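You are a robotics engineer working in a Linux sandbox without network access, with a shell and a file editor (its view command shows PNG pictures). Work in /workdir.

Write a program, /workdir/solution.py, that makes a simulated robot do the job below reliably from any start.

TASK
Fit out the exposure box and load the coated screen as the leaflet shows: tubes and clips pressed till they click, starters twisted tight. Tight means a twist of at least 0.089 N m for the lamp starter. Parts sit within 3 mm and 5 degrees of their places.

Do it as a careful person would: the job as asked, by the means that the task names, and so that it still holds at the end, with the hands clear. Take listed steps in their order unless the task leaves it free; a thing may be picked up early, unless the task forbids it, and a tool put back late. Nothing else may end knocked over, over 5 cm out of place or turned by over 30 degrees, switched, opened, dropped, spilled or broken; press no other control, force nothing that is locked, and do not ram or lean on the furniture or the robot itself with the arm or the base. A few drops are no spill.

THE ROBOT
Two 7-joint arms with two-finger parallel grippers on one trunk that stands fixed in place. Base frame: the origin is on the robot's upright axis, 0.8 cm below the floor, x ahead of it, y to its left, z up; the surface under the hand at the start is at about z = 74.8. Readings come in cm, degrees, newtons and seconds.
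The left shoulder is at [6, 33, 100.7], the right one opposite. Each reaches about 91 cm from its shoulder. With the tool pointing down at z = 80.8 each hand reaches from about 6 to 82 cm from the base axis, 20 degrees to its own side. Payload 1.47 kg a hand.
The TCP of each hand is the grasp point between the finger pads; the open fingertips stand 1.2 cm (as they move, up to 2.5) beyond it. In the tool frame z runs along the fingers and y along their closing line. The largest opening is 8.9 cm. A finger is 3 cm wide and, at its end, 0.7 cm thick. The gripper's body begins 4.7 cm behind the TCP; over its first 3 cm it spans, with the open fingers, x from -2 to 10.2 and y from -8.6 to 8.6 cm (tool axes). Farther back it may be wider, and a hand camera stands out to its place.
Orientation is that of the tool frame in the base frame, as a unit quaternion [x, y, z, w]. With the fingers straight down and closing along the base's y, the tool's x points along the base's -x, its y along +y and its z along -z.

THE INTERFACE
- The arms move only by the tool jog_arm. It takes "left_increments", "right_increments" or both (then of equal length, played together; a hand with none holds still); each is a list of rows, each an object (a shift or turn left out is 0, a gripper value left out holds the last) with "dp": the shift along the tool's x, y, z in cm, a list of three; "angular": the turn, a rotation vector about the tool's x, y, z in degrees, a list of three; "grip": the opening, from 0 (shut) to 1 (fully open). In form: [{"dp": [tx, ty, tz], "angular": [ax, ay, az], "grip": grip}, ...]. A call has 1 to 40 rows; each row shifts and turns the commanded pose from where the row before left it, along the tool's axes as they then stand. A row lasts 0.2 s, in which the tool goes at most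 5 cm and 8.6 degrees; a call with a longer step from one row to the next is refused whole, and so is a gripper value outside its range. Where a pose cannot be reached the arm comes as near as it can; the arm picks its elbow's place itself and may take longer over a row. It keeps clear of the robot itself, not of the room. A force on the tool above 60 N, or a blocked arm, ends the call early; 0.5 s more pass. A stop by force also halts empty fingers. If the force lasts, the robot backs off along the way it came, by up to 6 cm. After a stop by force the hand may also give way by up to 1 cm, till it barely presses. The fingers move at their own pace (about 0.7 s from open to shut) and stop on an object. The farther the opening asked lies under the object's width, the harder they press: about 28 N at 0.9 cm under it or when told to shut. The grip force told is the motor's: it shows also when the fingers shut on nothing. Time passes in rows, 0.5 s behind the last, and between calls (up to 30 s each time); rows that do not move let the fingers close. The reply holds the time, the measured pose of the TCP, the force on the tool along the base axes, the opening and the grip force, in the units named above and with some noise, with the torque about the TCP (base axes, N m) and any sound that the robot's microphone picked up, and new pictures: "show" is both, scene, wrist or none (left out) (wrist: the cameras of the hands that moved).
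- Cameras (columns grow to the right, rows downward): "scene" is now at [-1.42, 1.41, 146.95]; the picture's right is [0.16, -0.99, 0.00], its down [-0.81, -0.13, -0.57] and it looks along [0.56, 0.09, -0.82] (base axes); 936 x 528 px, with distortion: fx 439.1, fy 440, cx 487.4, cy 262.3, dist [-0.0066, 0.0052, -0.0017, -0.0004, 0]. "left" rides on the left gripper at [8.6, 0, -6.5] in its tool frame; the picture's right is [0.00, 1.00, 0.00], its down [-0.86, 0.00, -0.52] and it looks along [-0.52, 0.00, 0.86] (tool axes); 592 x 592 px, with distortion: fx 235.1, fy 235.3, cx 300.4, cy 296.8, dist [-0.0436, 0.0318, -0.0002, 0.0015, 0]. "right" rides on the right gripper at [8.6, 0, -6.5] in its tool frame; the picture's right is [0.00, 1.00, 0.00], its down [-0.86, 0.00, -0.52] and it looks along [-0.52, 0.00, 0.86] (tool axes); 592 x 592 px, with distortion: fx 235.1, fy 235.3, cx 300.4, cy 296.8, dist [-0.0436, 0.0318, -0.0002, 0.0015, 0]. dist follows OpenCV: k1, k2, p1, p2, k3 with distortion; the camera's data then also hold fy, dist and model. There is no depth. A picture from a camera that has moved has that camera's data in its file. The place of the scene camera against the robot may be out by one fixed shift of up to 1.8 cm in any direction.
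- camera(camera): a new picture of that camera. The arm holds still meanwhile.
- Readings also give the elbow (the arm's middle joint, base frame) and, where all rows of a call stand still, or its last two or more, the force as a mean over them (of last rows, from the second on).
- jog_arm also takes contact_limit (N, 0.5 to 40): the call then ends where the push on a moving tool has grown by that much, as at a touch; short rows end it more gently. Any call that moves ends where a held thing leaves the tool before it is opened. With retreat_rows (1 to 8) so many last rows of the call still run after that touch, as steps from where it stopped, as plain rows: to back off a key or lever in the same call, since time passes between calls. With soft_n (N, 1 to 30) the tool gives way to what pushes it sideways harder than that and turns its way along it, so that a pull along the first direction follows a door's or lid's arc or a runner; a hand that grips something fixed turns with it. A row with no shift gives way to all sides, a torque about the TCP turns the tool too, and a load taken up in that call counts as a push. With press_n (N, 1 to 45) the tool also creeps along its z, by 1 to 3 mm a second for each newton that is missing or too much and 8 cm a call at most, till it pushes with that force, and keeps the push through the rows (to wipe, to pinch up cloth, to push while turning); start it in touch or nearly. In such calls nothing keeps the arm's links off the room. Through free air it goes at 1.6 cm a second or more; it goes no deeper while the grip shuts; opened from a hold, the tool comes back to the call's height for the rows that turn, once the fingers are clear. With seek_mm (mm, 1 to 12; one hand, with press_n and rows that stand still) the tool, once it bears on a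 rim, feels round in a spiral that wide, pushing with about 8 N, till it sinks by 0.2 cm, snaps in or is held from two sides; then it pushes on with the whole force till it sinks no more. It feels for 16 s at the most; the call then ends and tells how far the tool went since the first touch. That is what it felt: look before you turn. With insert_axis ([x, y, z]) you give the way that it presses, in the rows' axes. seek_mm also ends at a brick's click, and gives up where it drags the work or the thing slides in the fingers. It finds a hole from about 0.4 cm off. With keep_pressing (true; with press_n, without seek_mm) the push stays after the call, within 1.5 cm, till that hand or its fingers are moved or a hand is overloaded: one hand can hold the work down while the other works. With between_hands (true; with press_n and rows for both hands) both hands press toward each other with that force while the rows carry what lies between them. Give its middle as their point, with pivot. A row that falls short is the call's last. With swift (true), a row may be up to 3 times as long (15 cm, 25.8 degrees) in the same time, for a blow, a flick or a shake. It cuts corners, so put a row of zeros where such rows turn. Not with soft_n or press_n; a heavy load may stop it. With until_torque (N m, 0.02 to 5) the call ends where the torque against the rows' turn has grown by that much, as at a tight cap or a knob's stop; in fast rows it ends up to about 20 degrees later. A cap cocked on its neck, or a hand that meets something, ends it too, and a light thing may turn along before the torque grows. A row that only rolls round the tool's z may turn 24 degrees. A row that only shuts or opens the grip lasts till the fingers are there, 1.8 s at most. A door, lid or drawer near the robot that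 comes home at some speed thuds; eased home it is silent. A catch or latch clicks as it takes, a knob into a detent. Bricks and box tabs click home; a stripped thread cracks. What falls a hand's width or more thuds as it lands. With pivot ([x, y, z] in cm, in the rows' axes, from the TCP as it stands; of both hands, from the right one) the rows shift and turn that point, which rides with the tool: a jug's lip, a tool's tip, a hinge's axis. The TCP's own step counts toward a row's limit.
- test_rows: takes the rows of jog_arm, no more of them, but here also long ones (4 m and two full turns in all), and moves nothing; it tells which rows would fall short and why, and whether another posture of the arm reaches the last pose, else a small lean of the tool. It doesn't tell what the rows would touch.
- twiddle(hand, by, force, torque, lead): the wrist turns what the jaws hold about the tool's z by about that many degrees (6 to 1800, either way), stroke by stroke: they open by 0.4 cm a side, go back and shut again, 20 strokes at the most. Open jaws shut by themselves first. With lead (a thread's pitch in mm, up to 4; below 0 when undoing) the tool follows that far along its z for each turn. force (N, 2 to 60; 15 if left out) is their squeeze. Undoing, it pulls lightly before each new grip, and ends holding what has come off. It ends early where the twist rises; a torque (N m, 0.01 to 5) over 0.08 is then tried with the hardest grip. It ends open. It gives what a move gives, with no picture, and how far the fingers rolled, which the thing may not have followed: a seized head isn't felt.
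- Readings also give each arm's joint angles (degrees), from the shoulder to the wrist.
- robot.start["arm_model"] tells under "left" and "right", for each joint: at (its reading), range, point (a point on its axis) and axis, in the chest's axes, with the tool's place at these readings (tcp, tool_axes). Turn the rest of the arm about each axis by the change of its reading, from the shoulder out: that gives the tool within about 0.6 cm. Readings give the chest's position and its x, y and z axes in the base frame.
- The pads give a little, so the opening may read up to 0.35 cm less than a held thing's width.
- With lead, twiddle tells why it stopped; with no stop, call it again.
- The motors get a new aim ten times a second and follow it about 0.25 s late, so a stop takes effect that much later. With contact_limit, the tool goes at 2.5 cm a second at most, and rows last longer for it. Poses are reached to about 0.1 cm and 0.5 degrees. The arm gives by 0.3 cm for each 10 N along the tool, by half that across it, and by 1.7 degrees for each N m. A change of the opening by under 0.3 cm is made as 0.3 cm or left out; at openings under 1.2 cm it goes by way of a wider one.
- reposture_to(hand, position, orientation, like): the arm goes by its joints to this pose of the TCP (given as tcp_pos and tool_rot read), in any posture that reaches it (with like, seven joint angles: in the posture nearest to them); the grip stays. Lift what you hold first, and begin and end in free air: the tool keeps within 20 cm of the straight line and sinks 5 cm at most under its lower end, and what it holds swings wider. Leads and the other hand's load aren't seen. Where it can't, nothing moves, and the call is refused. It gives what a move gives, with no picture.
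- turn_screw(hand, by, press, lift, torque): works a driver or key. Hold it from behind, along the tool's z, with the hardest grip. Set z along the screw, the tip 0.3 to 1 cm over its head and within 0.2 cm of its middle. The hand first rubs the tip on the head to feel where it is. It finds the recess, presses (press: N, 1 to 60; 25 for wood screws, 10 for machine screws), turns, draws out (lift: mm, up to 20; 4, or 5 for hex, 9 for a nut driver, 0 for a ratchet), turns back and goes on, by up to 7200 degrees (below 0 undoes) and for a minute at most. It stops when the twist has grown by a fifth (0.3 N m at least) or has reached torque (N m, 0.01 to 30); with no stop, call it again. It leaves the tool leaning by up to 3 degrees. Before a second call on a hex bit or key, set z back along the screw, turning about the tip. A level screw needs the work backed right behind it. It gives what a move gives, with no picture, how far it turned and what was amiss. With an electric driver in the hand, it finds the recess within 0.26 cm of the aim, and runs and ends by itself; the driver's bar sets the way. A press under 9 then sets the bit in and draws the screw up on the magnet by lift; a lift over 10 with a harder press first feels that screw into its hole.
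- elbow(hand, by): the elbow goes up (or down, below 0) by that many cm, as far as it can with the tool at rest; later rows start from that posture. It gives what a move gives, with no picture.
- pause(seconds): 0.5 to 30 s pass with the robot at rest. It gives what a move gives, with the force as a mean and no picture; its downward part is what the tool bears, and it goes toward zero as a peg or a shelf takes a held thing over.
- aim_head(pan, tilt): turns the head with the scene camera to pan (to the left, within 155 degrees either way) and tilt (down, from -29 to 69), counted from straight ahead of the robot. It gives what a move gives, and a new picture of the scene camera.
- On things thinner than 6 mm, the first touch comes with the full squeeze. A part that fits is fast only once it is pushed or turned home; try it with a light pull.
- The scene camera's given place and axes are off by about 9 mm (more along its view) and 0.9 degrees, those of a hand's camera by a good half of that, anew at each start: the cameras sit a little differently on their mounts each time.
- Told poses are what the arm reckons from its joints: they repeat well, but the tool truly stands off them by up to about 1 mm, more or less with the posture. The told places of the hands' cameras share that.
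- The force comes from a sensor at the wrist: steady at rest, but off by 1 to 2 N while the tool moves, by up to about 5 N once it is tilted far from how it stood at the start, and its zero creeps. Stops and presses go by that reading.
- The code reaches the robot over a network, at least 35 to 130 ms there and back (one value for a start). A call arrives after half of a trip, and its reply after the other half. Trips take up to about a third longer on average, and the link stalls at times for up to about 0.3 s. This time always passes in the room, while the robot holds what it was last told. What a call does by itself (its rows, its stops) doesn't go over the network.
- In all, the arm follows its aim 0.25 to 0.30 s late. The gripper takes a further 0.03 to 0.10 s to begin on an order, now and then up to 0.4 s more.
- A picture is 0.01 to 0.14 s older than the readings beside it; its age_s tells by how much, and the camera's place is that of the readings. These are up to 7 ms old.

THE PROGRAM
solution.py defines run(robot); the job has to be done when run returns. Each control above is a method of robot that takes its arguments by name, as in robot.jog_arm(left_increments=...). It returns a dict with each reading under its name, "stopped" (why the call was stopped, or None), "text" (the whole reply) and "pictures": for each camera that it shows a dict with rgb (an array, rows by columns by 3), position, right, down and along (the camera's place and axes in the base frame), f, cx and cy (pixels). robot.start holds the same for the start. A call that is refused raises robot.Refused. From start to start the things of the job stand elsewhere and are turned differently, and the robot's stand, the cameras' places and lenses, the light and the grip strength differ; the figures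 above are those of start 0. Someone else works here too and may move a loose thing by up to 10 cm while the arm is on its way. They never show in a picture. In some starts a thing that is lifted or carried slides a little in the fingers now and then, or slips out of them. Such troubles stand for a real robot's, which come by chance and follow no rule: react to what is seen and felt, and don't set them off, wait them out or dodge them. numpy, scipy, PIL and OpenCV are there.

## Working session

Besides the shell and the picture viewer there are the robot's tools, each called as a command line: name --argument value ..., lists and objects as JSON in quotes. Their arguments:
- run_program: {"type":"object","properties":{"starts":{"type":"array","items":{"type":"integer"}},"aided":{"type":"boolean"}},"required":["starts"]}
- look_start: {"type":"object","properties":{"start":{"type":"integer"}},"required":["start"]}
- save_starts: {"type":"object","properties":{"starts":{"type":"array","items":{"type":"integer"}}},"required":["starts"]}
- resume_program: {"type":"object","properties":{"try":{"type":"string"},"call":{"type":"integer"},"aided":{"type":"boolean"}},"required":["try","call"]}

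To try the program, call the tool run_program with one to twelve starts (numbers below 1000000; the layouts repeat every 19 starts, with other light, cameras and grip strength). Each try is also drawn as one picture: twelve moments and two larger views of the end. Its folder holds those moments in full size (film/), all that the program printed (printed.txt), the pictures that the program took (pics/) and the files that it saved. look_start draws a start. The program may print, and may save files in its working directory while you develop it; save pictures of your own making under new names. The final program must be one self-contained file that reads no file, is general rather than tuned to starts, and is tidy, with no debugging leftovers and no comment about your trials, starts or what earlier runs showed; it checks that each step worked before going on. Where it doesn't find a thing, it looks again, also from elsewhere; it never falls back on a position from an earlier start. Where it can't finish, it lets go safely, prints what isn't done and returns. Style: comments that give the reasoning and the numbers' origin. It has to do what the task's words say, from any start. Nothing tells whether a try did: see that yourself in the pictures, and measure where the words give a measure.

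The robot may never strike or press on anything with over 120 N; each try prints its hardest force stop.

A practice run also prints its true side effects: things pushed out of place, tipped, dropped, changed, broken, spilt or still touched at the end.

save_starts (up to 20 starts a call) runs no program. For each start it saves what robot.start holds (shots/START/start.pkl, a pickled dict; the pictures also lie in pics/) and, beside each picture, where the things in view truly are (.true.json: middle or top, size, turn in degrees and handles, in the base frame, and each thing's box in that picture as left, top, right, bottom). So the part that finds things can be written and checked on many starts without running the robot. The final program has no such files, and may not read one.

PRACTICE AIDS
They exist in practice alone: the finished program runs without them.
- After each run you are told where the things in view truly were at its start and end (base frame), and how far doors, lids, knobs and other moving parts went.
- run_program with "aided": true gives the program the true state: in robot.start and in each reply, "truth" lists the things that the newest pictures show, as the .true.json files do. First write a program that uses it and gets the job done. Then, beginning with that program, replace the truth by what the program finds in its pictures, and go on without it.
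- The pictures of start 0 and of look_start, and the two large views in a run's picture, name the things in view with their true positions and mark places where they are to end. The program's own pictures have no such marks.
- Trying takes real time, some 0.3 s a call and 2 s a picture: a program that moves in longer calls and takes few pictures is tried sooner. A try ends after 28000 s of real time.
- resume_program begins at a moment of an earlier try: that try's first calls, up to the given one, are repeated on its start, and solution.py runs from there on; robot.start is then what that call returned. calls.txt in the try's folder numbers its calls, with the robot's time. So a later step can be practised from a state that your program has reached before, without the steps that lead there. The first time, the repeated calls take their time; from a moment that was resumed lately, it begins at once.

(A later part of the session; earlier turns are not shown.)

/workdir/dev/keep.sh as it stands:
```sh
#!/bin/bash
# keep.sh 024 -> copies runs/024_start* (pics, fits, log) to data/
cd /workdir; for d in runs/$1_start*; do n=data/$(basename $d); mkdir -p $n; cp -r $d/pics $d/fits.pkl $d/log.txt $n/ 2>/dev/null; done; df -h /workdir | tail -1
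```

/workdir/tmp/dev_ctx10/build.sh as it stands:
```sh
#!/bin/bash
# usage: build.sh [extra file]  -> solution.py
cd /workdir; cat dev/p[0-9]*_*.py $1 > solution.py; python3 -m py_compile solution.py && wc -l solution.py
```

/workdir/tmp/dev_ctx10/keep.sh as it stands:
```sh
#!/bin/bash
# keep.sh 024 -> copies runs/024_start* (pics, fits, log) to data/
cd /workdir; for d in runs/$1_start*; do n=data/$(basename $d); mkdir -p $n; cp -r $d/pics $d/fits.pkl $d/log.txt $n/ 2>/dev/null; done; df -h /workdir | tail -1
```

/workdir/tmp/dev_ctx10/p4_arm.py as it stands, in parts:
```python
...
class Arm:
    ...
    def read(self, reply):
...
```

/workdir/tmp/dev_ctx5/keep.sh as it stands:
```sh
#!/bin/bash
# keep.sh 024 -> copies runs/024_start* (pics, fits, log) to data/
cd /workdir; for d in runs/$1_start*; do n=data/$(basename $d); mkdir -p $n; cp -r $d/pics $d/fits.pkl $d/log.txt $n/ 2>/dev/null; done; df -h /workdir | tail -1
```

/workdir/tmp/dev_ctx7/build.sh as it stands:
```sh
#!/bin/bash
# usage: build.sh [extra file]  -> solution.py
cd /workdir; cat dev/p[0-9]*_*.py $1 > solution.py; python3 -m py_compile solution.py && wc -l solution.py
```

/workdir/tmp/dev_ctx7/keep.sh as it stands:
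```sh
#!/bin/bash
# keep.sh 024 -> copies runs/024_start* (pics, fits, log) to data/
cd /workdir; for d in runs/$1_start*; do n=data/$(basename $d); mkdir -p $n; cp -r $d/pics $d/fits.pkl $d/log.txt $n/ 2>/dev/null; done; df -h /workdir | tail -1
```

```bash
cd /workdir && for d in runs/042_start*; do echo == $d; grep -E "TROUBLE|drag|REFUSED" $d/log.txt | cut -c1-170; done; grep -n -B25 "TROUBLE the coated screen slipped" runs/042_start79/log.txt | cut -c1-200
```

```text
== runs/042_start59
[100 232 p24]  drag opt(left c2.8 lean30 op4.1 [64.93 63.18 75.43])
== runs/042_start61
[149 292 p28]  drag opt(left c2.9 lean15 op4.1 [72.15 35.85 75.2 ])
[220 412 p37]   TROUBLE the pressure pad slipped out of the fingers
[366 631 p58]    TROUBLE the steel weight is not in its place
== runs/042_start71
[105 222 p24]  drag opt(left c1.4 lean15 op4.1 [60.55 81.6  75.36])
== runs/042_start79
[97 218 p24]  drag opt(left c3.8 lean30 op4.1 [66.98 50.56 74.17])
[117 261 p26]   TROUBLE the coated screen slipped out of the fingers
[307 566 p54]    TROUBLE the steel weight is not in its place
== runs/042_start81
[101 229 p24]  drag opt(left c3.5 lean30 op4.1 [69.43 51.86 74.14])
[199 387 p37]    TROUBLE the pressure pad is not in its place
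[336 604 p58]    TROUBLE the steel weight is not in its place
== runs/042_start82
[98 210 p24]  drag opt(left c1.5 lean15 op4.1 [66.49 62.7  75.39])
[154 302 p31]    TROUBLE the coated screen is not in its place
== runs/042_start87
== runs/042_start97
[101 215 p24]  drag opt(left c2.8 lean30 op4.1 [64.8  63.03 75.54])
177-[53 156 p20]   fit exposure box 2 step [-0.01 -0.    0.    0.    0.   -0.01] share 0.55 err [ 0.03  0.05 -0.06]
178-[57 161 p20]   lay_in left P[66.95 24.28 82.89]
179-[57 161 p20]    press P[66.95 24.28 82.89] 4.00
180-[64 170 p20]     => 0.09 F [-0.81  0.2   7.6 ] click False
181-[78 187 p20]    => True off [-0.    0.05 -0.02] F [ 0.3 -0.6  2.5] M [-0.23 -0.18  0.01] 0.08:1.2/1.8 0.07:4.9/4.1 0.06:2.9/3.8 0.06:2.2/3.4 0.06:3.6/3.7 0.05:2.8/5.2 0.04:6.1/6.8 0.03:9.3/6.4 0.0
182-[80 190 p20]   check_laid left acrylic pane@[62.53 14.65 79.74] P[0.  0.  6.2]
183-[83 194 p22]    fit exposure box 2 step [-0.02 -0.04  0.09  0.    0.    0.09] share 0.62 err [0.02 0.01 0.02]
184-[83 194 p22]    fit acrylic pane 2 step [-0.07  0.07 -0.04 -0.28  0.28 -0.17] share 0.71 err [-0.04 -0.02  0.04]
185-[83 194 p22]  ===== coated screen
186-[83 194 p22]  pick coated screen@[88.95 53.   74.17] opt(left c3.8 lean30 op4.1 [88.95 53.   74.17]) opt(left c3.8 lean30 op4.1 [66.98 50.56 74.17])
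187-[85 203 p23]   fit coated screen 1 step [-0.04  0.03  0.02  0.36  0.17 -0.  ] share 0.81 err [ 0.01  0.03 -0.01]
188-[88 208 p24]   fit coated screen 1 step [-0.04 -0.05  0.02 -0.16  0.16 -0.04] share 0.86 err [-0.03 -0.02  0.01]
189-[88 208 p24]   fit coated screen 2 step [-0.01  0.    0.08 -0.26 -1.65  0.06] share 0.86 err [-0.07 -0.01  0.09]
190-[96 217 p24]   close_on left coated screen@[88.86 52.98 74.29] 
191-[97 218 p24]    => w 2.52 F [0.4 0.2 0.1] j [-11.  65.   8.  60.   6.  25. -24.]
192-[97 218 p24]   => True WEIGHT coated screen 0.0 w 2.52
193-[97 218 p24]  drag opt(left c3.8 lean30 op4.1 [66.98 50.56 74.17])
194-[102 239 p24]  pick coated screen@[67.04 50.58 74.24] opt(left c0.1 lean0 op4.1 [67.04 50.58 74.24]) opt(left c1.2 lean0 op4.1 [62.45 14.67 80.32])
195-[104 244 p25]   fit coated screen 1 step [ 0.05 -0.   -0.02  0.1  -0.39 -0.08] share 0.89 err [-0.01  0.08  0.02]
196-[107 249 p26]   fit coated screen 1 step [ 0.   -0.04  0.04  0.47  0.3   0.04] share 0.88 err [-0.    0.02  0.06]
197-[107 249 p26]   fit coated screen 2 step [ 0.    0.02 -0.02  0.09  0.12  0.01] share 0.87 err [0.   0.04 0.04]
198-[107 249 p26]   fit coated screen 2 step [-0.    0.    0.    0.    0.   -0.02] share 0.88 err [-0.    0.04  0.04]
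199-[115 258 p26]   close_on left coated screen@[67.1  50.54 74.24] 
200-[116 259 p26]    => w 2.52 F [ 0.3  0.  -0.1] j [-16.  50.   7.  76.  -7.  54.  28.]
201-[117 261 p26]   STOPPED jog_arm  the held thing left the tool; the commanded pose is now the measured 
202:[117 261 p26]   TROUBLE the coated screen slipped out of the fingers
```

```bash
cd /workdir && dev/build.sh dev/dbg.py
```

```text
2053 solution.py
```

run_program --starts '[91,92,93,94,95,96,98,99,100,101,102,103]' --aided true

```text
start 91: the program ran to its end; ended at 1327 s after 838 calls; force stops 0; side effects: none; picture: runs/043_start91/film.png
truly, at the start (base frame, cm): exposure box middle [59.1, 12.1, 77.1], turned -3.0 degrees; acrylic pane middle [50.8, 54.1, 75.3], turned 93.0 degrees; coated screen middle [73.9, 45.9, 74.9], turned -91.0 degrees; pressure pad middle [77.1, -30.0, 76.5], turned -93.0 degrees; steel weight middle [66.0, -9.1, 76.7], turned -131.0 degrees; steel weight middle [61.3, -22.2, 76.9], turned 88.0 degrees; lamp tube middle [39.5, -23.9, 75.1], turned -92.0 degrees; lamp tube middle [44.2, -24.1, 75.1], turned -92.0 degrees; lamp tube middle [48.9, -24.3, 75.1], turned -92.0 degrees; lamp starter middle [59.9, -30.2, 74.8], turned 80.0 degrees; lamp starter middle [55.2, -18.4, 75.6], turned 88.0 degrees; lamp starter middle [55.7, -25.4, 74.8], turned 81.0 degrees; pane clip middle [54.8, -29.7, 74.7], turned 88.0 degrees; pane clip middle [54.5, -36.0, 74.7], turned 88.0 degrees; pane clip middle [65.9, -33.1, 74.7], turned 9.0 degrees; pane clip middle [67.4, -42.2, 74.1], turned 24.0 degrees
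truly, at the end (base frame, cm): exposure box middle [59.1, 12.1, 77.1], turned -3.0 degrees; acrylic pane middle [59.0, 12.0, 80.9], turned -3.0 degrees; coated screen middle [59.1, 12.1, 81.0], turned 177.0 degrees; pressure pad middle [59.1, 12.1, 82.8], turned -4.0 degrees; steel weight middle [67.2, 11.5, 86.2], turned -175.0 degrees; steel weight middle [51.3, 12.7, 86.2], turned 114.0 degrees; lamp tube middle [56.5, 18.4, 76.3], turned -3.0 degrees; lamp tube middle [56.1, 12.3, 76.3], turned -3.0 degrees; lamp tube middle [55.7, 6.1, 76.3], turned 177.0 degrees; lamp starter middle [71.6, 17.6, 77.0], turned -72.0 degrees; pane clip middle [70.8, 24.5, 80.9], turned 84.0 degrees; pane clip middle [47.4, -0.4, 80.9], turned 130.0 degrees; pane clip middle [48.9, 25.8, 80.9], turned 24.0 degrees; pane clip middle [69.3, -1.6, 80.9], turned 18.0 degrees
All parts are fitted.
calls 838 pics 100 time 1327 cpu 100

start 92: the program ran to its end; ended at 1291 s after 760 calls; force stops 0; side effects: none; picture: runs/043_start92/film.png
truly, at the start (base frame, cm): exposure box middle [46.4, 29.3, 77.5], turned -3.0 degrees; acrylic pane middle [36.9, 66.5, 75.7], turned -86.0 degrees; coated screen middle [59.9, 68.3, 75.3], turned -86.0 degrees; pressure pad middle [74.7, -4.9, 76.9], turned 55.0 degrees; steel weight middle [57.2, 9.6, 77.0], turned 89.0 degrees; steel weight middle [58.2, -1.5, 77.3], turned -178.0 degrees; lamp tube middle [35.7, -8.1, 75.4], turned -84.0 degrees; lamp tube middle [40.3, -7.7, 75.4], turned -84.0 degrees; lamp tube middle [45.0, -7.2, 75.4], turned -84.0 degrees; lamp starter middle [49.9, 4.8, 76.0], turned 96.0 degrees; lamp starter middle [50.4, -0.6, 76.0], turned 96.0 degrees; lamp starter middle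 [51.0, -6.0, 76.0], turned 96.0 degrees; pane clip middle [51.5, -11.8, 75.1], turned 96.0 degrees; pane clip middle [56.6, -19.2, 75.1], turned -169.0 degrees; pane clip middle [58.0, -11.2, 75.1], turned 96.0 degrees; pane clip middle [62.4, -27.6, 74.5], turned -100.0 degrees
truly, at the end (base frame, cm): exposure box middle [46.4, 29.3, 77.5], turned -2.0 degrees; acrylic pane middle [46.3, 29.3, 81.3], turned 178.0 degrees; coated screen middle [46.3, 29.3, 81.4], turned 178.0 degrees; pressure pad middle [46.3, 29.4, 83.2], turned -2.0 degrees; steel weight middle [38.4, 29.6, 86.6], turned 131.0 degrees; steel weight middle [54.3, 29.1, 86.6], turned -150.0 degrees; lamp tube middle [43.7, 35.7, 76.7], turned -2.0 degrees; lamp tube middle [43.4, 29.5, 76.7], turned -2.0 degrees; lamp tube middle [43.1, 23.3, 76.7], turned 178.0 degrees; lamp starter middle [58.9, 35.0, 77.4], turned 123.0 degrees; pane clip middle [58.0, 42.0, 81.2], turned 159.0 degrees; pane clip middle [36.0, 42.9, 81.2], turned 149.0 degrees; pane clip middle [56.8, 15.8, 81.2], turned 128.0 degrees; pane clip middle [34.8, 16.7, 81.2], turned -52.0 degrees; pane board middle [46.3, 67.2, 73.9], turned -86.0 degrees
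lamp starter: the lamp starter is not where it was
All parts are fitted.
calls 760 pics 95 time 1290 cpu 96

start 93: the program ran to its end; ended at 1820 s after 1074 calls; force stops 0; side effects: none; picture: runs/043_start93/film.png
truly, at the start (base frame, cm): exposure box middle [52.7, 25.0, 77.1], turned 17.0 degrees; acrylic pane middle [37.6, 60.4, 75.4], turned -71.0 degrees; coated screen middle [62.0, 70.6, 74.9], turned 90.0 degrees; pressure pad middle [81.1, -4.5, 76.6], turned 23.0 degrees; steel weight middle [70.6, 5.3, 77.0], turned 158.0 degrees; steel weight middle [64.5, -7.5, 77.0], turned 104.0 degrees; lamp tube middle [44.1, -15.3, 75.1], turned -76.0 degrees; lamp tube middle [48.7, -14.1, 75.1], turned -76.0 degrees; lamp tube middle [53.2, -12.9, 75.1], turned -76.0 degrees; lamp starter middle [68.2, -16.5, 74.9], turned 52.0 degrees; lamp starter middle [57.6, -5.5, 75.6], turned 104.0 degrees; lamp starter middle [56.8, -10.4, 74.9], turned -117.0 degrees; pane clip middle [61.9, -17.5, 74.8], turned -34.0 degrees; pane clip middle [55.6, -27.2, 74.7], turned -157.0 degrees; pane clip middle [50.0, 1.5, 74.6], turned -53.0 degrees; pane clip middle [75.5, -27.1, 74.2], turned -157.0 degrees
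truly, at the end (base frame, cm): exposure box middle [52.6, 25.0, 77.1], turned 17.0 degrees; acrylic pane middle [52.6, 25.0, 81.0], turned -163.0 degrees; coated screen middle [52.5, 24.9, 81.0], turned 17.0 degrees; pressure pad middle [52.5, 24.9, 82.9], turned 17.0 degrees; steel weight middle [60.3, 27.3, 86.2], turned 175.0 degrees; steel weight middle [45.0, 22.5, 86.2], turned 122.0 degrees; lamp tube middle [49.7, 24.1, 76.3], turned 17.0 degrees; lamp tube middle [47.9, 30.0, 76.3], turned 17.0 degrees; lamp tube middle [51.6, 18.2, 76.3], turned 17.0 degrees; lamp starter middle [62.5, 34.5, 77.0], turned 128.0 degrees; pane clip middle [45.9, 9.2, 80.9], turned -4.0 degrees; pane clip middle [59.3, 40.7, 80.9], turned 1.0 degrees; pane clip middle [67.0, 15.7, 80.9], turned 9.0 degrees; pane clip middle [38.3, 34.3, 80.9], turned -96.0 degrees; pane board middle [43.0, 62.8, 73.5], turned -76.0 degrees
lamp starter: the lamp starter is not where it was
All parts are fitted.
calls 1074 pics 123 time 1820 cpu 134

start 94: the program ran to its end; ended at 1411 s after 819 calls; force stops 0; side effects: none; picture: runs/043_start94/film.png
truly, at the start (base frame, cm): exposure box middle [51.4, 23.5, 78.3], turned -87.0 degrees; acrylic pane middle [42.5, 64.3, 76.5], turned -86.0 degrees; coated screen middle [71.8, 69.9, 76.1], turned 108.0 degrees; pressure pad middle [69.9, -18.6, 77.8], turned 101.0 degrees; steel weight middle [59.0, -0.4, 78.1], turned -141.0 degrees; steel weight middle [58.1, -11.8, 78.1], turned 80.0 degrees; lamp tube middle [35.3, -13.9, 76.2], turned -86.0 degrees; lamp tube middle [40.0, -13.6, 76.2], turned -86.0 degrees; lamp tube middle [44.7, -13.3, 76.2], turned -86.0 degrees; lamp starter middle [48.3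, 2.2, 75.8], turned 138.0 degrees; lamp starter middle [50.3, -6.8, 76.8], turned 94.0 degrees; lamp starter middle [50.7, -12.2, 76.8], turned 94.0 degrees; pane clip middle [51.1, -18.1, 75.9], turned 94.0 degrees; pane clip middle [41.7, -27.4, 75.9], turned 59.0 degrees; pane clip middle [57.6, -17.6, 75.9], turned 94.0 degrees; pane clip middle [58.2, -32.5, 75.3], turned -164.0 degrees
truly, at the end (base frame, cm): exposure box middle [51.4, 23.6, 78.3], turned -87.0 degrees; acrylic pane middle [51.3, 23.6, 82.1], turned -87.0 degrees; coated screen middle [51.4, 23.6, 82.2], turned -87.0 degrees; pressure pad middle [51.4, 23.5, 84.0], turned 92.0 degrees; steel weight middle [51.7, 15.4, 87.4], turned -139.0 degrees; steel weight middle [51.1, 31.5, 87.4], turned 128.0 degrees; lamp tube middle [57.4, 26.8, 77.5], turned -88.0 degrees; lamp tube middle [45.1, 26.3, 77.5], turned -88.0 degrees; lamp starter middle [51.9, 11.4, 78.2], turned 19.0 degrees; lamp starter middle [58.1, 11.6, 78.2], turned 67.0 degrees; lamp starter middle [45.7, 11.1, 78.2], turned 66.0 degrees; pane clip middle [64.0, 35.1, 82.0], turned 122.0 degrees; pane clip middle [64.9, 13.1, 82.0], turned 102.0 degrees; pane clip middle [37.8, 34.0, 82.0], turned 54.0 degrees; pane clip middle [38.8, 12.0, 82.0], turned -115.0 degrees; pane board middle [51.8, 65.0, 74.7], turned -86.0 degrees
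All parts are fitted.
calls 819 pics 99 time 1411 cpu 100

start 95: the program ran to its end; ended at 1223 s after 743 calls; force stops 0; side effects: none; picture: runs/043_start95/film.png
truly, at the start (base frame, cm): exposure box middle [46.5, 22.0, 78.7], turned -6.0 degrees; acrylic pane middle [35.3, 63.0, 77.0], turned -90.0 degrees; coated screen middle [67.6, 64.8, 76.5], turned 40.0 degrees; pressure pad middle [65.3, -19.4, 78.2], turned 102.0 degrees; steel weight middle [50.3, -0.9, 78.6], turned 90.0 degrees; steel weight middle [50.3, -8.9, 78.6], turned 90.0 degrees; lamp tube middle [28.7, -11.3, 76.7], turned -90.0 degrees; lamp tube middle [33.4, -11.3, 76.7], turned -90.0 degrees; lamp tube middle [38.1, -11.3, 76.7], turned -90.0 degrees; lamp starter middle [55.2, -17.6, 76.5], turned 155.0 degrees; lamp starter middle [44.1, -5.3, 77.2], turned 90.0 degrees; lamp starter middle [45.1, -9.1, 76.5], turned -77.0 degrees; pane clip middle [42.7, -15.7, 76.4], turned 90.0 degrees; pane clip middle [44.0, -22.9, 76.4], turned 90.0 degrees; pane clip middle [50.6, -16.6, 76.4], turned 90.0 degrees; pane clip middle [54.7, -31.6, 75.8], turned -8.0 degrees
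truly, at the end (base frame, cm): exposure box middle [46.5, 22.0, 78.7], turned -6.0 degrees; acrylic pane middle [46.5, 22.1, 82.6], turned 174.0 degrees; coated screen middle [46.5, 22.0, 82.6], turned -6.0 degrees; pressure pad middle [46.5, 22.0, 84.5], turned -6.0 degrees; steel weight middle [54.5, 21.2, 87.8], turned 99.0 degrees; steel weight middle [38.6, 22.9, 87.8], turned 114.0 degrees; lamp tube middle [44.2, 28.5, 77.9], turned -6.0 degrees; lamp tube middle [43.5, 22.4, 77.9], turned -6.0 degrees; lamp tube middle [42.8, 16.2, 77.9], turned -6.0 degrees; lamp starter middle [58.0, 14.6, 78.6], turned 99.0 degrees; lamp starter middle [59.3, 26.9, 78.6], turned -30.0 degrees; pane clip middle [37.0, 36.2, 82.5], turned 166.0 degrees; pane clip middle [34.1, 10.2, 82.5], turned 121.0 degrees; pane clip middle [58.8, 33.9, 82.5], turned 128.0 degrees; pane clip middle [56.0, 7.8, 82.5], turned 27.0 degrees; pane board middle [44.7, 62.9, 75.1], turned -90.0 degrees
All parts are fitted.
calls 743 pics 92 time 1223 cpu 97

start 96: the program ran to its end; ended at 1584 s after 953 calls; force stops 0; side effects: none; picture: runs/043_start96/film.png
truly, at the start (base frame, cm): exposure box middle [48.7, 20.7, 77.2], turned -91.0 degrees; acrylic pane middle [43.5, 61.4, 75.4], turned -91.0 degrees; coated screen middle [75.7, 64.3, 74.9], turned 64.0 degrees; pressure pad middle [71.3, -18.8, 76.6], turned 77.0 degrees; steel weight middle [67.8, 0.6, 76.8], turned 97.0 degrees; steel weight middle [55.5, -10.9, 77.0], turned 155.0 degrees; lamp tube middle [33.3, -13.9, 75.1], turned -91.0 degrees; lamp tube middle [38.0, -14.0, 75.1], turned -91.0 degrees; lamp tube middle [42.7, -14.1, 75.1], turned -91.0 degrees; lamp starter middle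 [49.0, -2.8, 75.7], turned 89.0 degrees; lamp starter middle [48.8, -8.2, 75.7], turned 89.0 degrees; lamp starter middle [47.1, -11.5, 74.9], turned 80.0 degrees; pane clip middle [41.0, 0.3, 74.7], turned 119.0 degrees; pane clip middle [48.4, -25.8, 74.8], turned 89.0 degrees; pane clip middle [59.0, -19.7, 74.8], turned -143.0 degrees; pane clip middle [59.9, -29.7, 74.5], turned 162.0 degrees
truly, at the end (base frame, cm): exposure box middle [49.1, 20.5, 77.2], turned -91.0 degrees; acrylic pane middle [49.0, 20.6, 81.0], turned -91.0 degrees; coated screen middle [49.1, 20.7, 81.1], turned -91.0 degrees; pressure pad middle [49.2, 20.5, 82.9], turned 90.0 degrees; steel weight middle [49.2, 28.5, 86.3], turned 128.0 degrees; steel weight middle [49.2, 12.6, 86.3], turned 167.0 degrees; lamp tube middle [55.3, 23.5, 76.4], turned -91.0 degrees; lamp tube middle [42.9, 23.6, 76.4], turned -91.0 degrees; lamp starter middle [42.7, 8.4, 77.1], turned 58.0 degrees; lamp starter middle [48.9, 8.3, 77.1], turned 103.0 degrees; lamp starter middle [55.1, 8.3, 77.1], turned -10.0 degrees; pane clip middle [62.3, 31.4, 80.9], turned -158.0 degrees; pane clip middle [36.1, 31.7, 80.9], turned 37.0 degrees; pane clip middle [35.8, 9.7, 80.9], turned -98.0 degrees; pane clip middle [62.0, 9.4, 80.9], turned -49.0 degrees; pane board middle [52.9, 61.2, 73.6], turned -91.0 degrees
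acrylic pane: something is in the hand's way
All parts are fitted.
calls 953 pics 114 time 1584 cpu 125

start 98: the program ran to its end; ended at 1402 s after 851 calls; force stops 0; side effects: none; picture: runs/043_start98/film.png
truly, at the start (base frame, cm): exposure box middle [62.5, 14.6, 77.5], turned 156.0 degrees; acrylic pane middle [66.2, 56.3, 75.7], turned -105.0 degrees; coated screen middle [88.9, 53.0, 75.3], turned 80.0 degrees; pressure pad middle [72.2, -24.0, 77.0], turned -104.0 degrees; steel weight middle [65.1, -11.4, 77.3], turned 76.0 degrees; steel weight middle [64.1, -20.7, 77.3], turned -105.0 degrees; lamp tube middle [41.5, -16.4, 75.5], turned -104.0 degrees; lamp tube middle [46.1, -17.5, 75.5], turned -104.0 degrees; lamp tube middle [50.7, -18.6, 75.5], turned -104.0 degrees; lamp starter middle [57.9, -8.2, 75.3], turned -13.0 degrees; lamp starter middle [58.0, -14.2, 76.0], turned 76.0 degrees; lamp starter middle [56.7, -19.4, 76.0], turned 76.0 degrees; pane clip middle [55.3, -25.1, 75.1], turned 76.0 degrees; pane clip middle [49.3, -33.1, 75.1], turned -7.0 degrees; pane clip middle [61.6, -26.7, 75.1], turned 76.0 degrees; pane clip middle [55.2, -42.1, 74.5], turned 48.0 degrees
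truly, at the end (base frame, cm): exposure box middle [62.5, 14.6, 77.5], turned 155.0 degrees; acrylic pane middle [62.4, 14.6, 81.3], turned 155.0 degrees; coated screen middle [62.4, 14.6, 81.4], turned -24.0 degrees; pressure pad middle [62.5, 14.7, 83.2], turned -24.0 degrees; steel weight middle [69.9, 11.2, 86.6], turned 82.0 degrees; steel weight middle [55.3, 18.0, 86.6], turned -100.0 degrees; lamp tube middle [67.8, 19.0, 76.7], turned -25.0 degrees; lamp tube middle [62.6, 7.7, 76.7], turned -25.0 degrees; lamp starter middle [53.9, 25.3, 77.4], turned -49.0 degrees; lamp starter middle [48.8, 14.0, 77.4], turned 51.0 degrees; lamp starter middle [51.4, 19.7, 77.4], turned 51.0 degrees; pane clip middle [77.9, 22.0, 81.3], turned 109.0 degrees; pane clip middle [57.9, 31.1, 81.3], turned 0.0 degrees; pane clip middle [67.0, -1.9, 81.3], turned 66.0 degrees; pane clip middle [47.0, 7.3, 81.3], turned 114.0 degrees
All parts are fitted.
calls 851 pics 105 time 1402 cpu 114

start 99: the program ran to its end; ended at 1378 s after 814 calls; force stops 0; side effects: none; picture: runs/043_start99/film.png
truly, at the start (base frame, cm): exposure box middle [62.3, -2.3, 78.7], turned -12.0 degrees; acrylic pane middle [62.4, 35.8, 76.9], turned -99.0 degrees; coated screen middle [85.1, 32.1, 76.5], turned -99.0 degrees; pressure pad middle [71.5, -41.7, 78.2], turned -130.0 degrees; steel weight middle [61.3, -27.5, 78.5], turned 76.0 degrees; steel weight middle [59.3, -35.3, 78.5], turned 76.0 degrees; lamp tube middle [37.7, -32.5, 76.7], turned -104.0 degrees; lamp tube middle [42.3, -33.6, 76.7], turned -104.0 degrees; lamp tube middle [46.9, -34.7, 76.7], turned -104.0 degrees; lamp starter middle [55.7, -21.2, 76.2], turned 45.0 degrees; lamp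 starter middle [54.2, -30.3, 77.2], turned 76.0 degrees; lamp starter middle [52.9, -35.5, 77.2], turned 76.0 degrees; pane clip middle [41.7, -18.6, 76.2], turned -63.0 degrees; pane clip middle [51.9, -48.7, 76.3], turned -94.0 degrees; pane clip middle [57.8, -42.8, 76.3], turned 76.0 degrees; pane clip middle [58.5, -60.7, 75.7], turned 40.0 degrees
truly, at the end (base frame, cm): exposure box middle [62.3, -2.3, 78.7], turned -12.0 degrees; acrylic pane middle [62.2, -2.3, 82.5], turned -12.0 degrees; coated screen middle [62.3, -2.3, 82.6], turned 168.0 degrees; pressure pad middle [62.3, -2.2, 84.4], turned 168.0 degrees; steel weight middle [70.2, -3.9, 87.8], turned 49.0 degrees; steel weight middle [54.5, -0.5, 87.8], turned 109.0 degrees; lamp tube middle [58.0, -7.7, 77.9], turned 168.0 degrees; lamp tube middle [60.6, 4.4, 77.9], turned 168.0 degrees; lamp tube middle [59.3, -1.6, 77.9], turned 168.0 degrees; lamp starter middle [75.5, 1.3, 78.6], turned -62.0 degrees; pane clip middle [75.7, 8.3, 82.4], turned 28.0 degrees; pane clip middle [48.8, -12.8, 82.4], turned -60.0 degrees; pane clip middle [54.2, 12.8, 82.4], turned 157.0 degrees; pane clip middle [70.3, -17.4, 82.4], turned 87.0 degrees; lamp board middle [53.9, -36.5, 75.6], turned -104.0 degrees
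All parts are fitted.
calls 814 pics 97 time 1378 cpu 115

start 100: the program ran to its end; ended at 1495 s after 910 calls; force stops 0; side effects: none; picture: runs/043_start100/film.png
truly, at the start (base frame, cm): exposure box middle [59.7, 11.4, 77.5], turned 167.0 degrees; acrylic pane middle [64.9, 55.7, 75.7], turned -103.0 degrees; coated screen middle [91.5, 50.2, 75.3], turned -110.0 degrees; pressure pad middle [71.0, -33.6, 76.9], turned -45.0 degrees; steel weight middle [58.8, -12.4, 77.3], turned 75.0 degrees; steel weight middle [57.2, -18.4, 77.3], turned -89.0 degrees; lamp tube middle [35.3, -17.2, 75.5], turned -105.0 degrees; lamp tube middle [39.8, -18.3, 75.5], turned -105.0 degrees; lamp tube middle [44.4, -19.5, 75.5], turned -105.0 degrees; lamp starter middle [53.1, -9.9, 76.0], turned 75.0 degrees; lamp starter middle [52.5, -16.1, 75.2], turned 72.0 degrees; lamp starter middle [50.4, -20.4, 76.0], turned 75.0 degrees; pane clip middle [48.9, -26.1, 75.1], turned 75.0 degrees; pane clip middle [36.8, -32.6, 75.0], turned -79.0 degrees; pane clip middle [54.1, -28.0, 75.1], turned -4.0 degrees; pane clip middle [53.6, -33.8, 75.1], turned 75.0 degrees
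truly, at the end (base frame, cm): exposure box middle [59.7, 11.4, 77.5], turned 167.0 degrees; acrylic pane middle [59.6, 11.5, 81.3], turned 167.0 degrees; coated screen middle [59.7, 11.4, 81.4], turned 167.0 degrees; pressure pad middle [59.7, 11.4, 83.2], turned -14.0 degrees; steel weight middle [67.6, 9.5, 86.6], turned 92.0 degrees; steel weight middle [52.0, 13.3, 86.6], turned -58.0 degrees; lamp tube middle [61.2, 4.7, 76.7], turned -13.0 degrees; lamp tube middle [62.6, 10.7, 76.7], turned -13.0 degrees; lamp tube middle [64.0, 16.7, 76.7], turned -13.0 degrees; lamp starter middle [46.4, 8.1, 77.4], turned 11.0 degrees; lamp starter middle [49.2, 20.2, 77.4], turned 47.0 degrees; pane clip middle [73.4, 21.7, 81.2], turned 123.0 degrees; pane clip middle [51.9, 26.6, 81.2], turned -18.0 degrees; pane clip middle [46.0, 1.1, 81.2], turned 43.0 degrees; pane clip middle [67.5, -3.9, 81.2], turned 107.0 degrees
acrylic pane: the acrylic pane is not in its place
All parts are fitted.
calls 910 pics 115 time 1495 cpu 129

start 101: the program ran to its end; ended at 1793 s after 1112 calls; force stops 0; side effects: none; picture: runs/043_start101/film.png
truly, at the start (base frame, cm): exposure box middle [54.8, 21.5, 78.8], turned -93.0 degrees; acrylic pane middle [51.7, 62.2, 77.1], turned 85.0 degrees; coated screen middle [82.8, 67.4, 76.6], turned 57.0 degrees; pressure pad middle [77.9, -20.8, 78.3], turned -50.0 degrees; steel weight middle [62.0, -3.9, 78.7], turned 84.0 degrees; steel weight middle [61.2, -11.8, 78.7], turned 84.0 degrees; lamp tube middle [39.5, -12.2, 76.8], turned -96.0 degrees; lamp tube middle [44.1, -12.7, 76.8], turned -96.0 degrees; lamp tube middle [48.8, -13.1, 76.8], turned -96.0 degrees; lamp starter middle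 [55.9, -2.3, 77.3], turned 84.0 degrees; lamp starter middle [57.0, -6.6, 76.6], turned 78.0 degrees; lamp starter middle [56.5, -10.9, 76.6], turned 91.0 degrees; pane clip middle [54.6, -17.3, 76.5], turned 45.0 degrees; pane clip middle [47.1, -27.6, 76.4], turned -58.0 degrees; pane clip middle [60.8, -19.5, 76.5], turned 84.0 degrees; pane clip middle [57.4, -34.4, 75.9], turned -96.0 degrees
truly, at the end (base frame, cm): exposure box middle [54.8, 21.5, 78.8], turned -94.0 degrees; acrylic pane middle [54.7, 21.4, 82.7], turned 86.0 degrees; coated screen middle [54.8, 21.3, 82.7], turned -94.0 degrees; pressure pad middle [54.8, 21.4, 84.6], turned 86.0 degrees; steel weight middle [54.3, 13.5, 87.9], turned 96.0 degrees; steel weight middle [55.4, 29.4, 87.9], turned 126.0 degrees; lamp tube middle [61.1, 24.1, 78.1], turned -94.0 degrees; lamp tube middle [48.8, 24.9, 78.1], turned -94.0 degrees; lamp starter middle [47.8, 9.7, 78.8], turned 51.0 degrees; lamp starter middle [60.1, 8.9, 78.8], turned 6.0 degrees; pane clip middle [68.6, 31.6, 82.6], turned 87.0 degrees; pane clip middle [42.4, 33.3, 82.6], turned -38.0 degrees; pane clip middle [67.1, 9.7, 82.6], turned 170.0 degrees; pane clip middle [41.0, 11.4, 82.6], turned -41.0 degrees
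All parts are fitted.
calls 1112 pics 120 time 1793 cpu 140

start 102: the program ran to its end; ended at 1236 s after 778 calls; force stops 0; side effects: none; picture: runs/043_start102/film.png
truly, at the start (base frame, cm): exposure box middle [56.5, 11.4, 77.5], turned -90.0 degrees; acrylic pane middle [47.2, 51.2, 75.8], turned -87.0 degrees; coated screen middle [70.1, 52.5, 75.3], turned -87.0 degrees; pressure pad middle [71.7, -22.2, 77.0], turned -90.0 degrees; steel weight middle [61.7, -11.6, 77.4], turned 90.0 degrees; steel weight middle [62.4, -22.0, 77.4], turned 140.0 degrees; lamp tube middle [40.1, -22.1, 75.5], turned -90.0 degrees; lamp tube middle [44.8, -22.1, 75.5], turned -90.0 degrees; lamp tube middle [49.5, -22.1, 75.5], turned -90.0 degrees; lamp starter middle [36.3, -26.6, 75.3], turned 90.0 degrees; lamp starter middle [55.5, -16.0, 76.0], turned 90.0 degrees; lamp starter middle [55.5, -21.4, 76.0], turned 90.0 degrees; pane clip middle [55.9, -11.1, 75.2], turned -62.0 degrees; pane clip middle [52.6, -37.0, 74.9], turned -71.0 degrees; pane clip middle [63.7, -31.5, 75.2], turned 9.0 degrees; pane clip middle [72.4, -43.1, 74.6], turned -145.0 degrees
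truly, at the end (base frame, cm): exposure box middle [56.4, 11.4, 77.5], turned -90.0 degrees; acrylic pane middle [56.5, 11.3, 81.4], turned -90.0 degrees; coated screen middle [56.4, 11.3, 81.4], turned 90.0 degrees; pressure pad middle [56.5, 11.4, 83.3], turned -90.0 degrees; steel weight middle [56.5, 19.2, 86.6], turned 120.0 degrees; steel weight middle [56.6, 3.4, 86.6], turned 155.0 degrees; lamp tube middle [62.7, 14.4, 76.7], turned -90.0 degrees; lamp tube middle [50.3, 14.4, 76.7], turned -90.0 degrees; lamp starter middle [62.6, -0.8, 77.4], turned -9.0 degrees; lamp starter middle [50.2, -0.8, 77.4], turned 75.0 degrees; pane clip middle [69.5, 0.3, 81.3], turned -173.0 degrees; pane clip middle [69.6, 22.3, 81.3], turned 66.0 degrees; pane clip middle [43.3, 0.4, 81.3], turned 55.0 degrees; pane clip middle [43.4, 22.4, 81.3], turned -69.0 degrees; pane board middle [56.6, 51.7, 73.9], turned -87.0 degrees
All parts are fitted.
calls 778 pics 95 time 1236 cpu 98

start 103: the program ran to its end; ended at 1187 s after 729 calls; force stops 0; side effects: none; picture: runs/043_start103/film.png
truly, at the start (base frame, cm): exposure box middle [50.6, 17.7, 78.8], turned -92.0 degrees; acrylic pane middle [46.4, 55.2, 77.1], turned -93.0 degrees; coated screen middle [74.1, 55.6, 76.6], turned -62.0 degrees; pressure pad middle [76.7, -21.7, 78.1], turned -109.0 degrees; steel weight middle [63.7, -10.1, 78.7], turned 130.0 degrees; steel weight middle [58.5, -16.6, 78.7], turned 86.0 degrees; lamp tube middle [36.7, -17.4, 76.8], turned -94.0 degrees; lamp tube middle [41.4, -17.7, 76.8], turned -94.0 degrees; lamp tube middle [46.1, -18.1, 76.8], turned -94.0 degrees; lamp starter middle [41.9, -4.0, 76.6], turned -15.0 degrees; lamp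 starter middle [52.6, -12.5, 77.3], turned 86.0 degrees; lamp starter middle [52.1, -17.9, 77.3], turned 86.0 degrees; pane clip middle [51.7, -23.8, 76.5], turned 86.0 degrees; pane clip middle [51.3, -32.1, 76.5], turned -51.0 degrees; pane clip middle [63.3, -24.5, 76.5], turned 41.0 degrees; pane clip middle [57.4, -32.7, 76.5], turned 123.0 degrees
truly, at the end (base frame, cm): exposure box middle [50.6, 17.7, 78.8], turned -92.0 degrees; acrylic pane middle [50.6, 17.8, 82.7], turned -92.0 degrees; coated screen middle [50.7, 17.7, 82.7], turned -92.0 degrees; pressure pad middle [50.6, 17.7, 84.6], turned -92.0 degrees; steel weight middle [50.4, 9.8, 87.9], turned 158.0 degrees; steel weight middle [50.9, 25.7, 87.9], turned 128.0 degrees; lamp tube middle [44.5, 20.9, 78.0], turned -92.0 degrees; lamp tube middle [56.9, 20.5, 78.0], turned -92.0 degrees; lamp starter middle [56.3, 5.3, 78.7], turned 7.0 degrees; lamp starter middle [43.9, 5.7, 78.7], turned 53.0 degrees; lamp starter middle [50.1, 5.5, 78.7], turned 68.0 degrees; pane clip middle [64.1, 28.2, 82.6], turned 128.0 degrees; pane clip middle [37.1, 7.2, 82.6], turned 6.0 degrees; pane clip middle [37.9, 29.2, 82.6], turned 37.0 degrees; pane clip middle [63.3, 6.2, 82.6], turned 77.0 degrees; pane board middle [55.8, 54.6, 75.2], turned -93.0 degrees
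pressure pad: the pressure pad is not where it was
All parts are fitted.
calls 729 pics 95 time 1187 cpu 100
```

```bash
cd /workdir; dev/keep.sh 043; grep -n -B32 -A50 "TROUBLE" runs/043_start96/log.txt | cut -c1-220
```

```text
/dev/vda        252G   17G   65G  21% /
280-[466 787 p50]   fit acrylic pane 1 step [ 0.05 -0.01  0.07 -0.73 -1.23 -0.13] share 0.90 err [ 0.06  0.04 -0.  ]
281-[466 787 p50]   fit acrylic pane 2 step [-0.04 -0.01  0.05  0.25 -0.17  0.17] share 0.74 err [0.01 0.03 0.05]
282-[466 787 p50]   fit acrylic pane 2 step [-0.04  0.08  0.04 -0.18  0.64 -0.14] share 0.30 err [-0.12 -5.09  0.07]
283-[466 787 p50]   fit acrylic pane 2 step [-0.04  0.06  0.05 -0.26  0.71 -0.2 ] share 0.33 err [-0.1  -3.8   0.08]
284-[466 787 p50]   fit acrylic pane 2 step [-0.04  0.06  0.04 -0.27  0.68 -0.21] share 0.39 err [-0.07 -2.51  0.08]
285-[466 787 p50]   fit acrylic pane 2 step [-0.03  0.07  0.03 -0.24  0.52 -0.16] share 0.50 err [-0.03 -1.2   0.07]
286-[466 787 p50]   fit acrylic pane 2 step [-0.02  0.04  0.02 -0.22  0.5  -0.16] share 0.47 err [0.03 1.37 0.08]
287-[466 787 p50]   fit acrylic pane 2 step [-0.03 -0.12  0.02 -0.28  0.62 -0.2 ] share 0.43 err [0.06 2.52 0.08]
288-[466 787 p50]   fit acrylic pane 2 step [-0.02  0.02  0.01 -0.25  0.67 -0.18] share 0.38 err [0.1  3.95 0.08]
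289-[466 787 p50]   fit acrylic pane 2 step [-0.02  0.    0.01 -0.21  0.71 -0.16] share 0.38 err [0.13 5.23 0.08]
290-[466 787 p50]   fit acrylic pane 2 step [ 0.    0.   -0.    1.13  0.02  0.32] share 0.00 err [ 5.21 -0.12  0.12]
291-[466 787 p50]   fit acrylic pane 2 step [-0.02  0.02 -0.    0.57 -1.28  1.04] share 0.01 err [ 3.85 -0.05  0.1 ]
292-[466 787 p50]   fit acrylic pane 2 step [ 0.04 -0.02  0.06  0.62  0.47 -0.83] share 0.03 err [ 2.66 -0.07  0.15]
293-[466 787 p50]   fit acrylic pane 2 step [-0.29  0.02 -0.04 -0.32 -0.47 -0.38] share 0.18 err [1.01 0.02 0.03]
294-[466 787 p50]   fit acrylic pane 2 step [ 0.14 -0.04  0.07  1.13  2.19  1.14] share 0.14 err [-1.09 -0.01  0.11]
295-[466 787 p50]   fit acrylic pane 2 step [-0.01  0.03 -0.01 -0.99 -2.18 -0.79] share 0.03 err [-2.66  0.14 -0.  ]
296-[466 787 p50]   fit acrylic pane 2 step [-0.04 -0.    0.02  0.23  1.92  0.75] share 0.01 err [-3.88  0.11  0.01]
297-[466 787 p50]   fit acrylic pane 2 step [-0.04  0.    0.01 -1.33 -0.85 -1.  ] share 0.01 err [-5.25  0.18 -0.02]
298-[472 795 p50]   close_on left acrylic pane@[43.54 61.43 73.9 ] 
299-[473 796 p50]    => w 1.20 F [-0.6 -0.2  2. ] j [-22.   9. -24. 146.   9.  26.  35.]
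300-[473 796 p50]   tip_up left 58.00 0.20
301-[474 798 p50]    tip left P[43.54 61.43 73.9 ] 38.31 0.20
302-[475 802 p50]     => F [ 0.2   0.1  -6.12] M [ 0.01  0.45 -0.02] w 1.20
303-[475 802 p50]    => tip 38 F [ 0.2   0.1  -6.12] M [ 0.01  0.45 -0.02] w 1.20
304-[477 805 p51]   in hand acrylic pane step [ 0.    0.02 -0.01] [ 0.4  0.2 -0.1] share 0.78 was err [ 0.06 -0.03  0.11] tilt 38 now err [ 0.03 -0.01  0.05] tilt 38
305-[477 805 p51]   => True WEIGHT acrylic pane 4.0 w 1.20
306-[477 805 p51]  place opt(left c2.2 lean0 op2.8 [48.65 20.69 79.36]) P[0.  0.  6.2]
307-[478 812 p51]   tip left P[48.65 20.69 79.36] 10.00 0.20
308-[479 816 p51]    => F [-7.32  3.29  0.79] M [-0.16 -0.28 -0.45] w 1.24
309-[480 817 p52]   in hand acrylic pane step [-0.01 -0.03  0.31] [-1.4 -0.3  0.2] share 0.75 was err [0.05 0.   0.09] tilt 9 now err [ 0.01 -0.03  0.03] tilt 9
310-[480 817 p52]   fit exposure box 1 step [ 0.15 -0.01  0.01 -0.   -0.    0.13] share 0.75 err [-0.    0.09 -0.14]
311-[481 819 p52]   STOPPED jog_arm  the force on the tool changed by as much as was asked; the commanded 
312:[482 820 p52]   TROUBLE something is in the hand's way
313-[482 820 p52]  empty_hands
314-[483 821 p52]   STOPPED jog_arm  the force on the tool changed by as much as was asked; the commanded 
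315-[483 821 p52]   tip left P[48.31 20.78 79.18] 1.00
316-[484 823 p52]    => F [ -0.57 -11.3    2.17] M [-0.4  -0.35  0.29] w 1.24
317-[491 832 p52]  look_again acrylic pane
318-[497 851 p55]   review  
319-[497 851 p55]    fit exposure box 3 step [ 0.33 -0.12  0.    0.   -0.    0.58] share 0.76 err [ 0.02  0.07 -0.14]
320-[497 851 p55]    fit steel weight 2 step [ 0.06 -0.03 -0.01 -0.7  -0.21  0.01] share 0.71 err [ 0.07 -0.01  0.01]
321-[497 851 p55]    fit steel weight 2 step [-0.01  0.01 -0.02 -0.   -0.    0.  ] share 0.70 err [ 0.06 -0.02 -0.  ]
322-[497 851 p55]    fit acrylic pane 3 step [ 0.06  0.11 -0.05  0.19 -0.25  0.27] share 0.80 err [ 0.06  0.06 -0.05] tilt 1
323-[497 851 p55]    fit acrylic pane 3 step [-0.01 -0.08  0.01 -0.09  0.77  0.03] share 0.24 err [-0.04 -5.22 -0.05] tilt 1
324-[497 851 p55]    fit acrylic pane 3 step [-0.    0.16  0.01 -0.09  0.56  0.01] share 0.30 err [-0.01 -3.68 -0.05] tilt 1
325-[497 851 p55]    fit acrylic pane 3 step [-0.01  0.01  0.   -0.07  0.86  0.02] share 0.34 err [ 0.02 -2.53 -0.05] tilt 1
326-[497 851 p55]    fit acrylic pane 3 step [ 0.01 -0.03  0.01 -0.19 -0.95  0.03] share 0.45 err [ 0.02 -1.27 -0.04] tilt 1
327-[497 851 p55]    fit acrylic pane 3 step [ 0.01  0.    0.   -0.17 -0.96  0.04] share 0.46 err [ 0.08  1.36 -0.04] tilt 1
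328-[497 851 p55]    fit acrylic pane 3 step [ 0.01 -0.03 -0.   -0.19 -0.91 -0.  ] share 0.35 err [ 0.11  2.63 -0.04] tilt 1
329-[497 851 p55]    fit acrylic pane 3 step [ 0.   -0.07 -0.01 -0.17 -0.44  0.  ] share 0.31 err [ 0.14  3.89 -0.04] tilt 1
330-[497 851 p55]    fit acrylic pane 3 step [-0.    0.03 -0.01 -0.08  0.28  0.01] share 0.28 err [ 0.18  5.29 -0.04] tilt 1
331-[497 851 p55]    fit acrylic pane 3 step [ 0.18  0.07 -0.07 -1.15  0.93 -1.56] share 0.06 err [ 5.46  0.05 -0.22] tilt 1
332-[497 851 p55]    fit acrylic pane 3 step [ 0.32 -0.    0.33  0.57 -0.09 -0.  ] share 0.09 err [ 4.28 -0.05  0.21] tilt 1
333-[497 851 p55]    fit acrylic pane 3 step [ 0.01 -0.01  0.28  0.36  1.05 -2.65] share 0.07 err [ 2.7  -0.02  0.19] tilt 1
334-[497 851 p55]    fit acrylic pane 3 step [-0.25  0.   -0.01  0.19  0.25  0.08] share 0.19 err [ 1.12  0.02 -0.08] tilt 1
335-[497 851 p55]    fit acrylic pane 3 step [ 0.36 -0.   -0.07 -0.1  -2.5  -1.  ] share 0.15 err [-0.94  0.08 -0.09] tilt 1
336-[497 851 p55]    fit acrylic pane 3 step [ 0.1   0.02 -0.06  0.16 -2.2  -1.78] share 0.06 err [-2.5   0.13 -0.06] tilt 1
337-[497 851 p55]    fit acrylic pane 3 step [-0.15  0.1  -0.05  0.15  2.31 -0.03] share 0.05 err [-3.92  0.24 -0.02] tilt 1
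338-[497 851 p55]    fit acrylic pane 3 step [ 0.01  0.1   0.09 -1.25 -0.82  0.66] share 0.06 err [-5.15  0.31  0.14] tilt 1
339-[497 851 p55]    => scr[75.7 64.3 73.8] pad[ 71.1 -18.8  73.8] cli[41.  -0.1 73.9] cli[ 58.9 -19.7  73.9] cli[ 48.4 -25.8  73.9] cli[ 59.8 -29.5  73.6] wei[67.8 -0.1 73.7] wei[ 55.6 -10.9  73.9] pan[48.5 20.6 79.7]
340-[497 851 p55]  pick acrylic pane@[48.53 20.56 79.7 ] opt(left c0.5 lean1 op2.8 [48.53 20.56 79.7 ]) opt(left c2.1 lean0 op2.8 [49.12 20.57 79.36])
341-[499 861 p56]   fit acrylic pane 1 step [-0.01  0.03 -0.03  0.06 -0.55  0.  ] share 0.70 err [ 0.04  0.09 -0.08] tilt 1
342-[499 861 p56]   fit acrylic pane 1 step [-0.    0.   -0.   -0.19 -0.18 -0.03] share 0.37 err [-0.08 -5.11 -0.1 ] tilt 1
343-[499 861 p56]   fit acrylic pane 1 step [ 0.    0.05 -0.   -0.15 -0.13 -0.03] share 0.43 err [-0.05 -3.76 -0.09] tilt 1
344-[499 861 p56]   fit acrylic pane 1 step [ 0.    0.1  -0.   -0.22 -0.1  -0.04] share 0.48 err [-0.02 -2.41 -0.09] tilt 1
345-[499 861 p56]   fit acrylic pane 1 step [ 0.    0.11 -0.01 -0.22 -0.06 -0.06] share 0.54 err [ 0.01 -1.09 -0.09] tilt 1
346-[499 861 p56]   fit acrylic pane 1 step [-0.   -0.3  -0.02 -0.32 -0.04 -0.06] share 0.56 err [ 0.06  1.1  -0.09] tilt 1
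347-[499 861 p56]   fit acrylic pane 1 step [ 0.   -0.   -0.02 -0.12  0.03 -0.05] share 0.46 err [ 0.1   2.69 -0.09] tilt 1
348-[499 861 p56]   fit acrylic pane 1 step [ 0.    0.03 -0.01 -0.17  0.13 -0.05] share 0.37 err [ 0.13  4.02 -0.08] tilt 1
349-[499 861 p56]   fit acrylic pane 1 step [-0.   -0.02 -0.01 -0.13  0.22 -0.04] share 0.34 err [ 0.15  5.26 -0.07] tilt 1
350-[499 861 p56]   fit acrylic pane 1 step [ 0.11  0.16  0.01  1.02  0.32 -0.62] share 0.04 err [ 5.35  0.11 -0.12] tilt 1
351-[499 861 p56]   fit acrylic pane 1 step [-0.01  0.15  0.01  0.93  0.44 -0.66] share 0.04 err [ 3.94  0.13 -0.11] tilt 1
352-[499 861 p56]   fit acrylic pane 1 step [ 0.4  -0.07  0.02  1.07 -0.34 -1.92] share 0.06 err [ 3.03 -0.07 -0.08] tilt 1
353-[499 861 p56]   fit acrylic pane 1 step [-0.18  0.    0.01  0.87  0.43  1.28] share 0.11 err [ 1.17  0.04 -0.08] tilt 1
354-[499 861 p56]   fit acrylic pane 1 step [-0.01 -0.01  0.    0.21  0.09 -0.23] share 0.06 err [-1.27  0.1  -0.06] tilt 1
355-[499 861 p56]   fit acrylic pane 1 step [-0.08 -0.02  0.01  0.24  0.25  0.42] share 0.07 err [-2.63  0.11 -0.05] tilt 1
356-[499 861 p56]   fit acrylic pane 1 step [ 0.03  0.02  0.    0.09 -0.01  0.27] share 0.02 err [-3.83  0.19 -0.04] tilt 1
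357-[499 861 p56]   fit acrylic pane 1 step [ 0.44  0.07  0.02  0.3  -0.69 -0.24] share 0.04 err [-4.74  0.26 -0.01] tilt 1
358-[502 866 p57]   fit acrylic pane 1 step [ 0.01 -0.01  0.02 -0.04  0.16  0.02] share 0.85 err [ 0.05  0.07 -0.06] tilt 1
359-[502 866 p57]   fit acrylic pane 2 step [-0.01  0.01  0.01 -0.06  0.06 -0.05] share 0.77 err [ 0.04  0.08 -0.05] tilt 1
360-[502 866 p57]   fit acrylic pane 2 step [-0.01  0.23  0.02 -0.07  0.39 -0.04] share 0.40 err [-0.07 -4.89 -0.04] tilt 1
361-[502 866 p57]   fit acrylic pane 2 step [-0.    0.02  0.01 -0.03 -0.02 -0.  ] share 0.45 err [-0.05 -3.8  -0.04] tilt 1
362-[502 866 p57]   fit acrylic pane 2 step [-0.    0.09  0.01 -0.06 -0.03 -0.03] share 0.50 err [-0.02 -2.43 -0.05] tilt 1
```

```bash
cd /workdir && awk 'length>120 {print FILENAME":"FNR": "$0}' dev/p[0-9]*_*.py; cat dev/sub.py; python3 -m pyflakes --version; python3 -m pycodestyle --version; cat dev/p[0-9]*_*.py > tmp/all.py; python3 - <<'E'
import ast,re,collections
src=open('/workdir/tmp/all.py').read()
t=ast.parse(src)
names=collections.Counter(re.findall(r'[A-Za-z_][A-Za-z_0-9]*',src))
for n in ast.walk(t):
    if isinstance(n,(ast.FunctionDef,ast.ClassDef)) and names[n.name]<2: print('unused',n.name)
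    if isinstance(n,ast.Assign):
        for x in ast.walk(n):
            if isinstance(x,ast.Name) and isinstance(x.ctx,ast.Store) and names[x.id]<2: print('unused var',x.id)
            if isinstance(x,ast.Attribute) and isinstance(x.ctx,ast.Store) and names[x.attr]<2: print('unused attr',x.attr)
for f in ast.walk(t):
    if isinstance(f,ast.FunctionDef):
        st={x.id for x in ast.walk(f) if isinstance(x,ast.Name) and isinstance(x.ctx,ast.Store)}|{a.arg for a in f.args.args}
        ld={x.id for x in ast.walk(f) if isinstance(x,ast.Name) and isinstance(x.ctx,ast.Load)}
        if st-ld-{'_','self'}: print(f.name,st-ld-{'_','self'})
E
```

```text
dev/p2_models.py:183:               rests=[Pose(), lying([-3.1, 0, 2.2])], base=PAD, seats=[flat([k * 8.0, 0, 3.0]) for k in SIDES], lead=0.35,
dev/p3_vision.py:172:         return np.concatenate([((v.project(points if fixed else moved(points), v.told @ error if v.mount is mount else None)
dev/p4_arm.py:154:         marks = [vec(norm((p.p - self.shoulder)[:2]), heading(p.p - self.shoulder), p.p[2], bearing, *yaw_and_lean(p)[1])
dev/p5_bench.py:170:             starts += [goal.nudged(np.r_[0.25 * UP, flat(yaw=yaw)([8, 0, 0])], goal(5 * UP)) for yaw in range(0, 360, 60)]
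dev/p6_job.py:378:             self.twists = getattr(self, "twists", []) + ["%.2f:%.1f/%.1f" % (arm.pose.p[2] - tool.p[2], norm(arm.push[:2]), arm.push[2])]  #DEV
def sub(f,a,b,n=1):
    f='/workdir/dev/'+f; s=open(f).read(); assert s.count(a)==n,(f,a,s.count(a)); open(f,'w').write(s.replace(a,b))
def between(f,a,b,new):
    """replace from the start of a up to (not including) b"""
    f='/workdir/dev/'+f; s=open(f).read(); assert s.count(a)==1,(f,a,s.count(a)); i=s.index(a); j=s.index(b,i+1) if b else len(s); open(f,'w').write(s[:i]+new+s[j:])
unused run
unused __matmul__
unused __call__
python3.13: No module named pyflakes
python3.13: No module named pycodestyle
```

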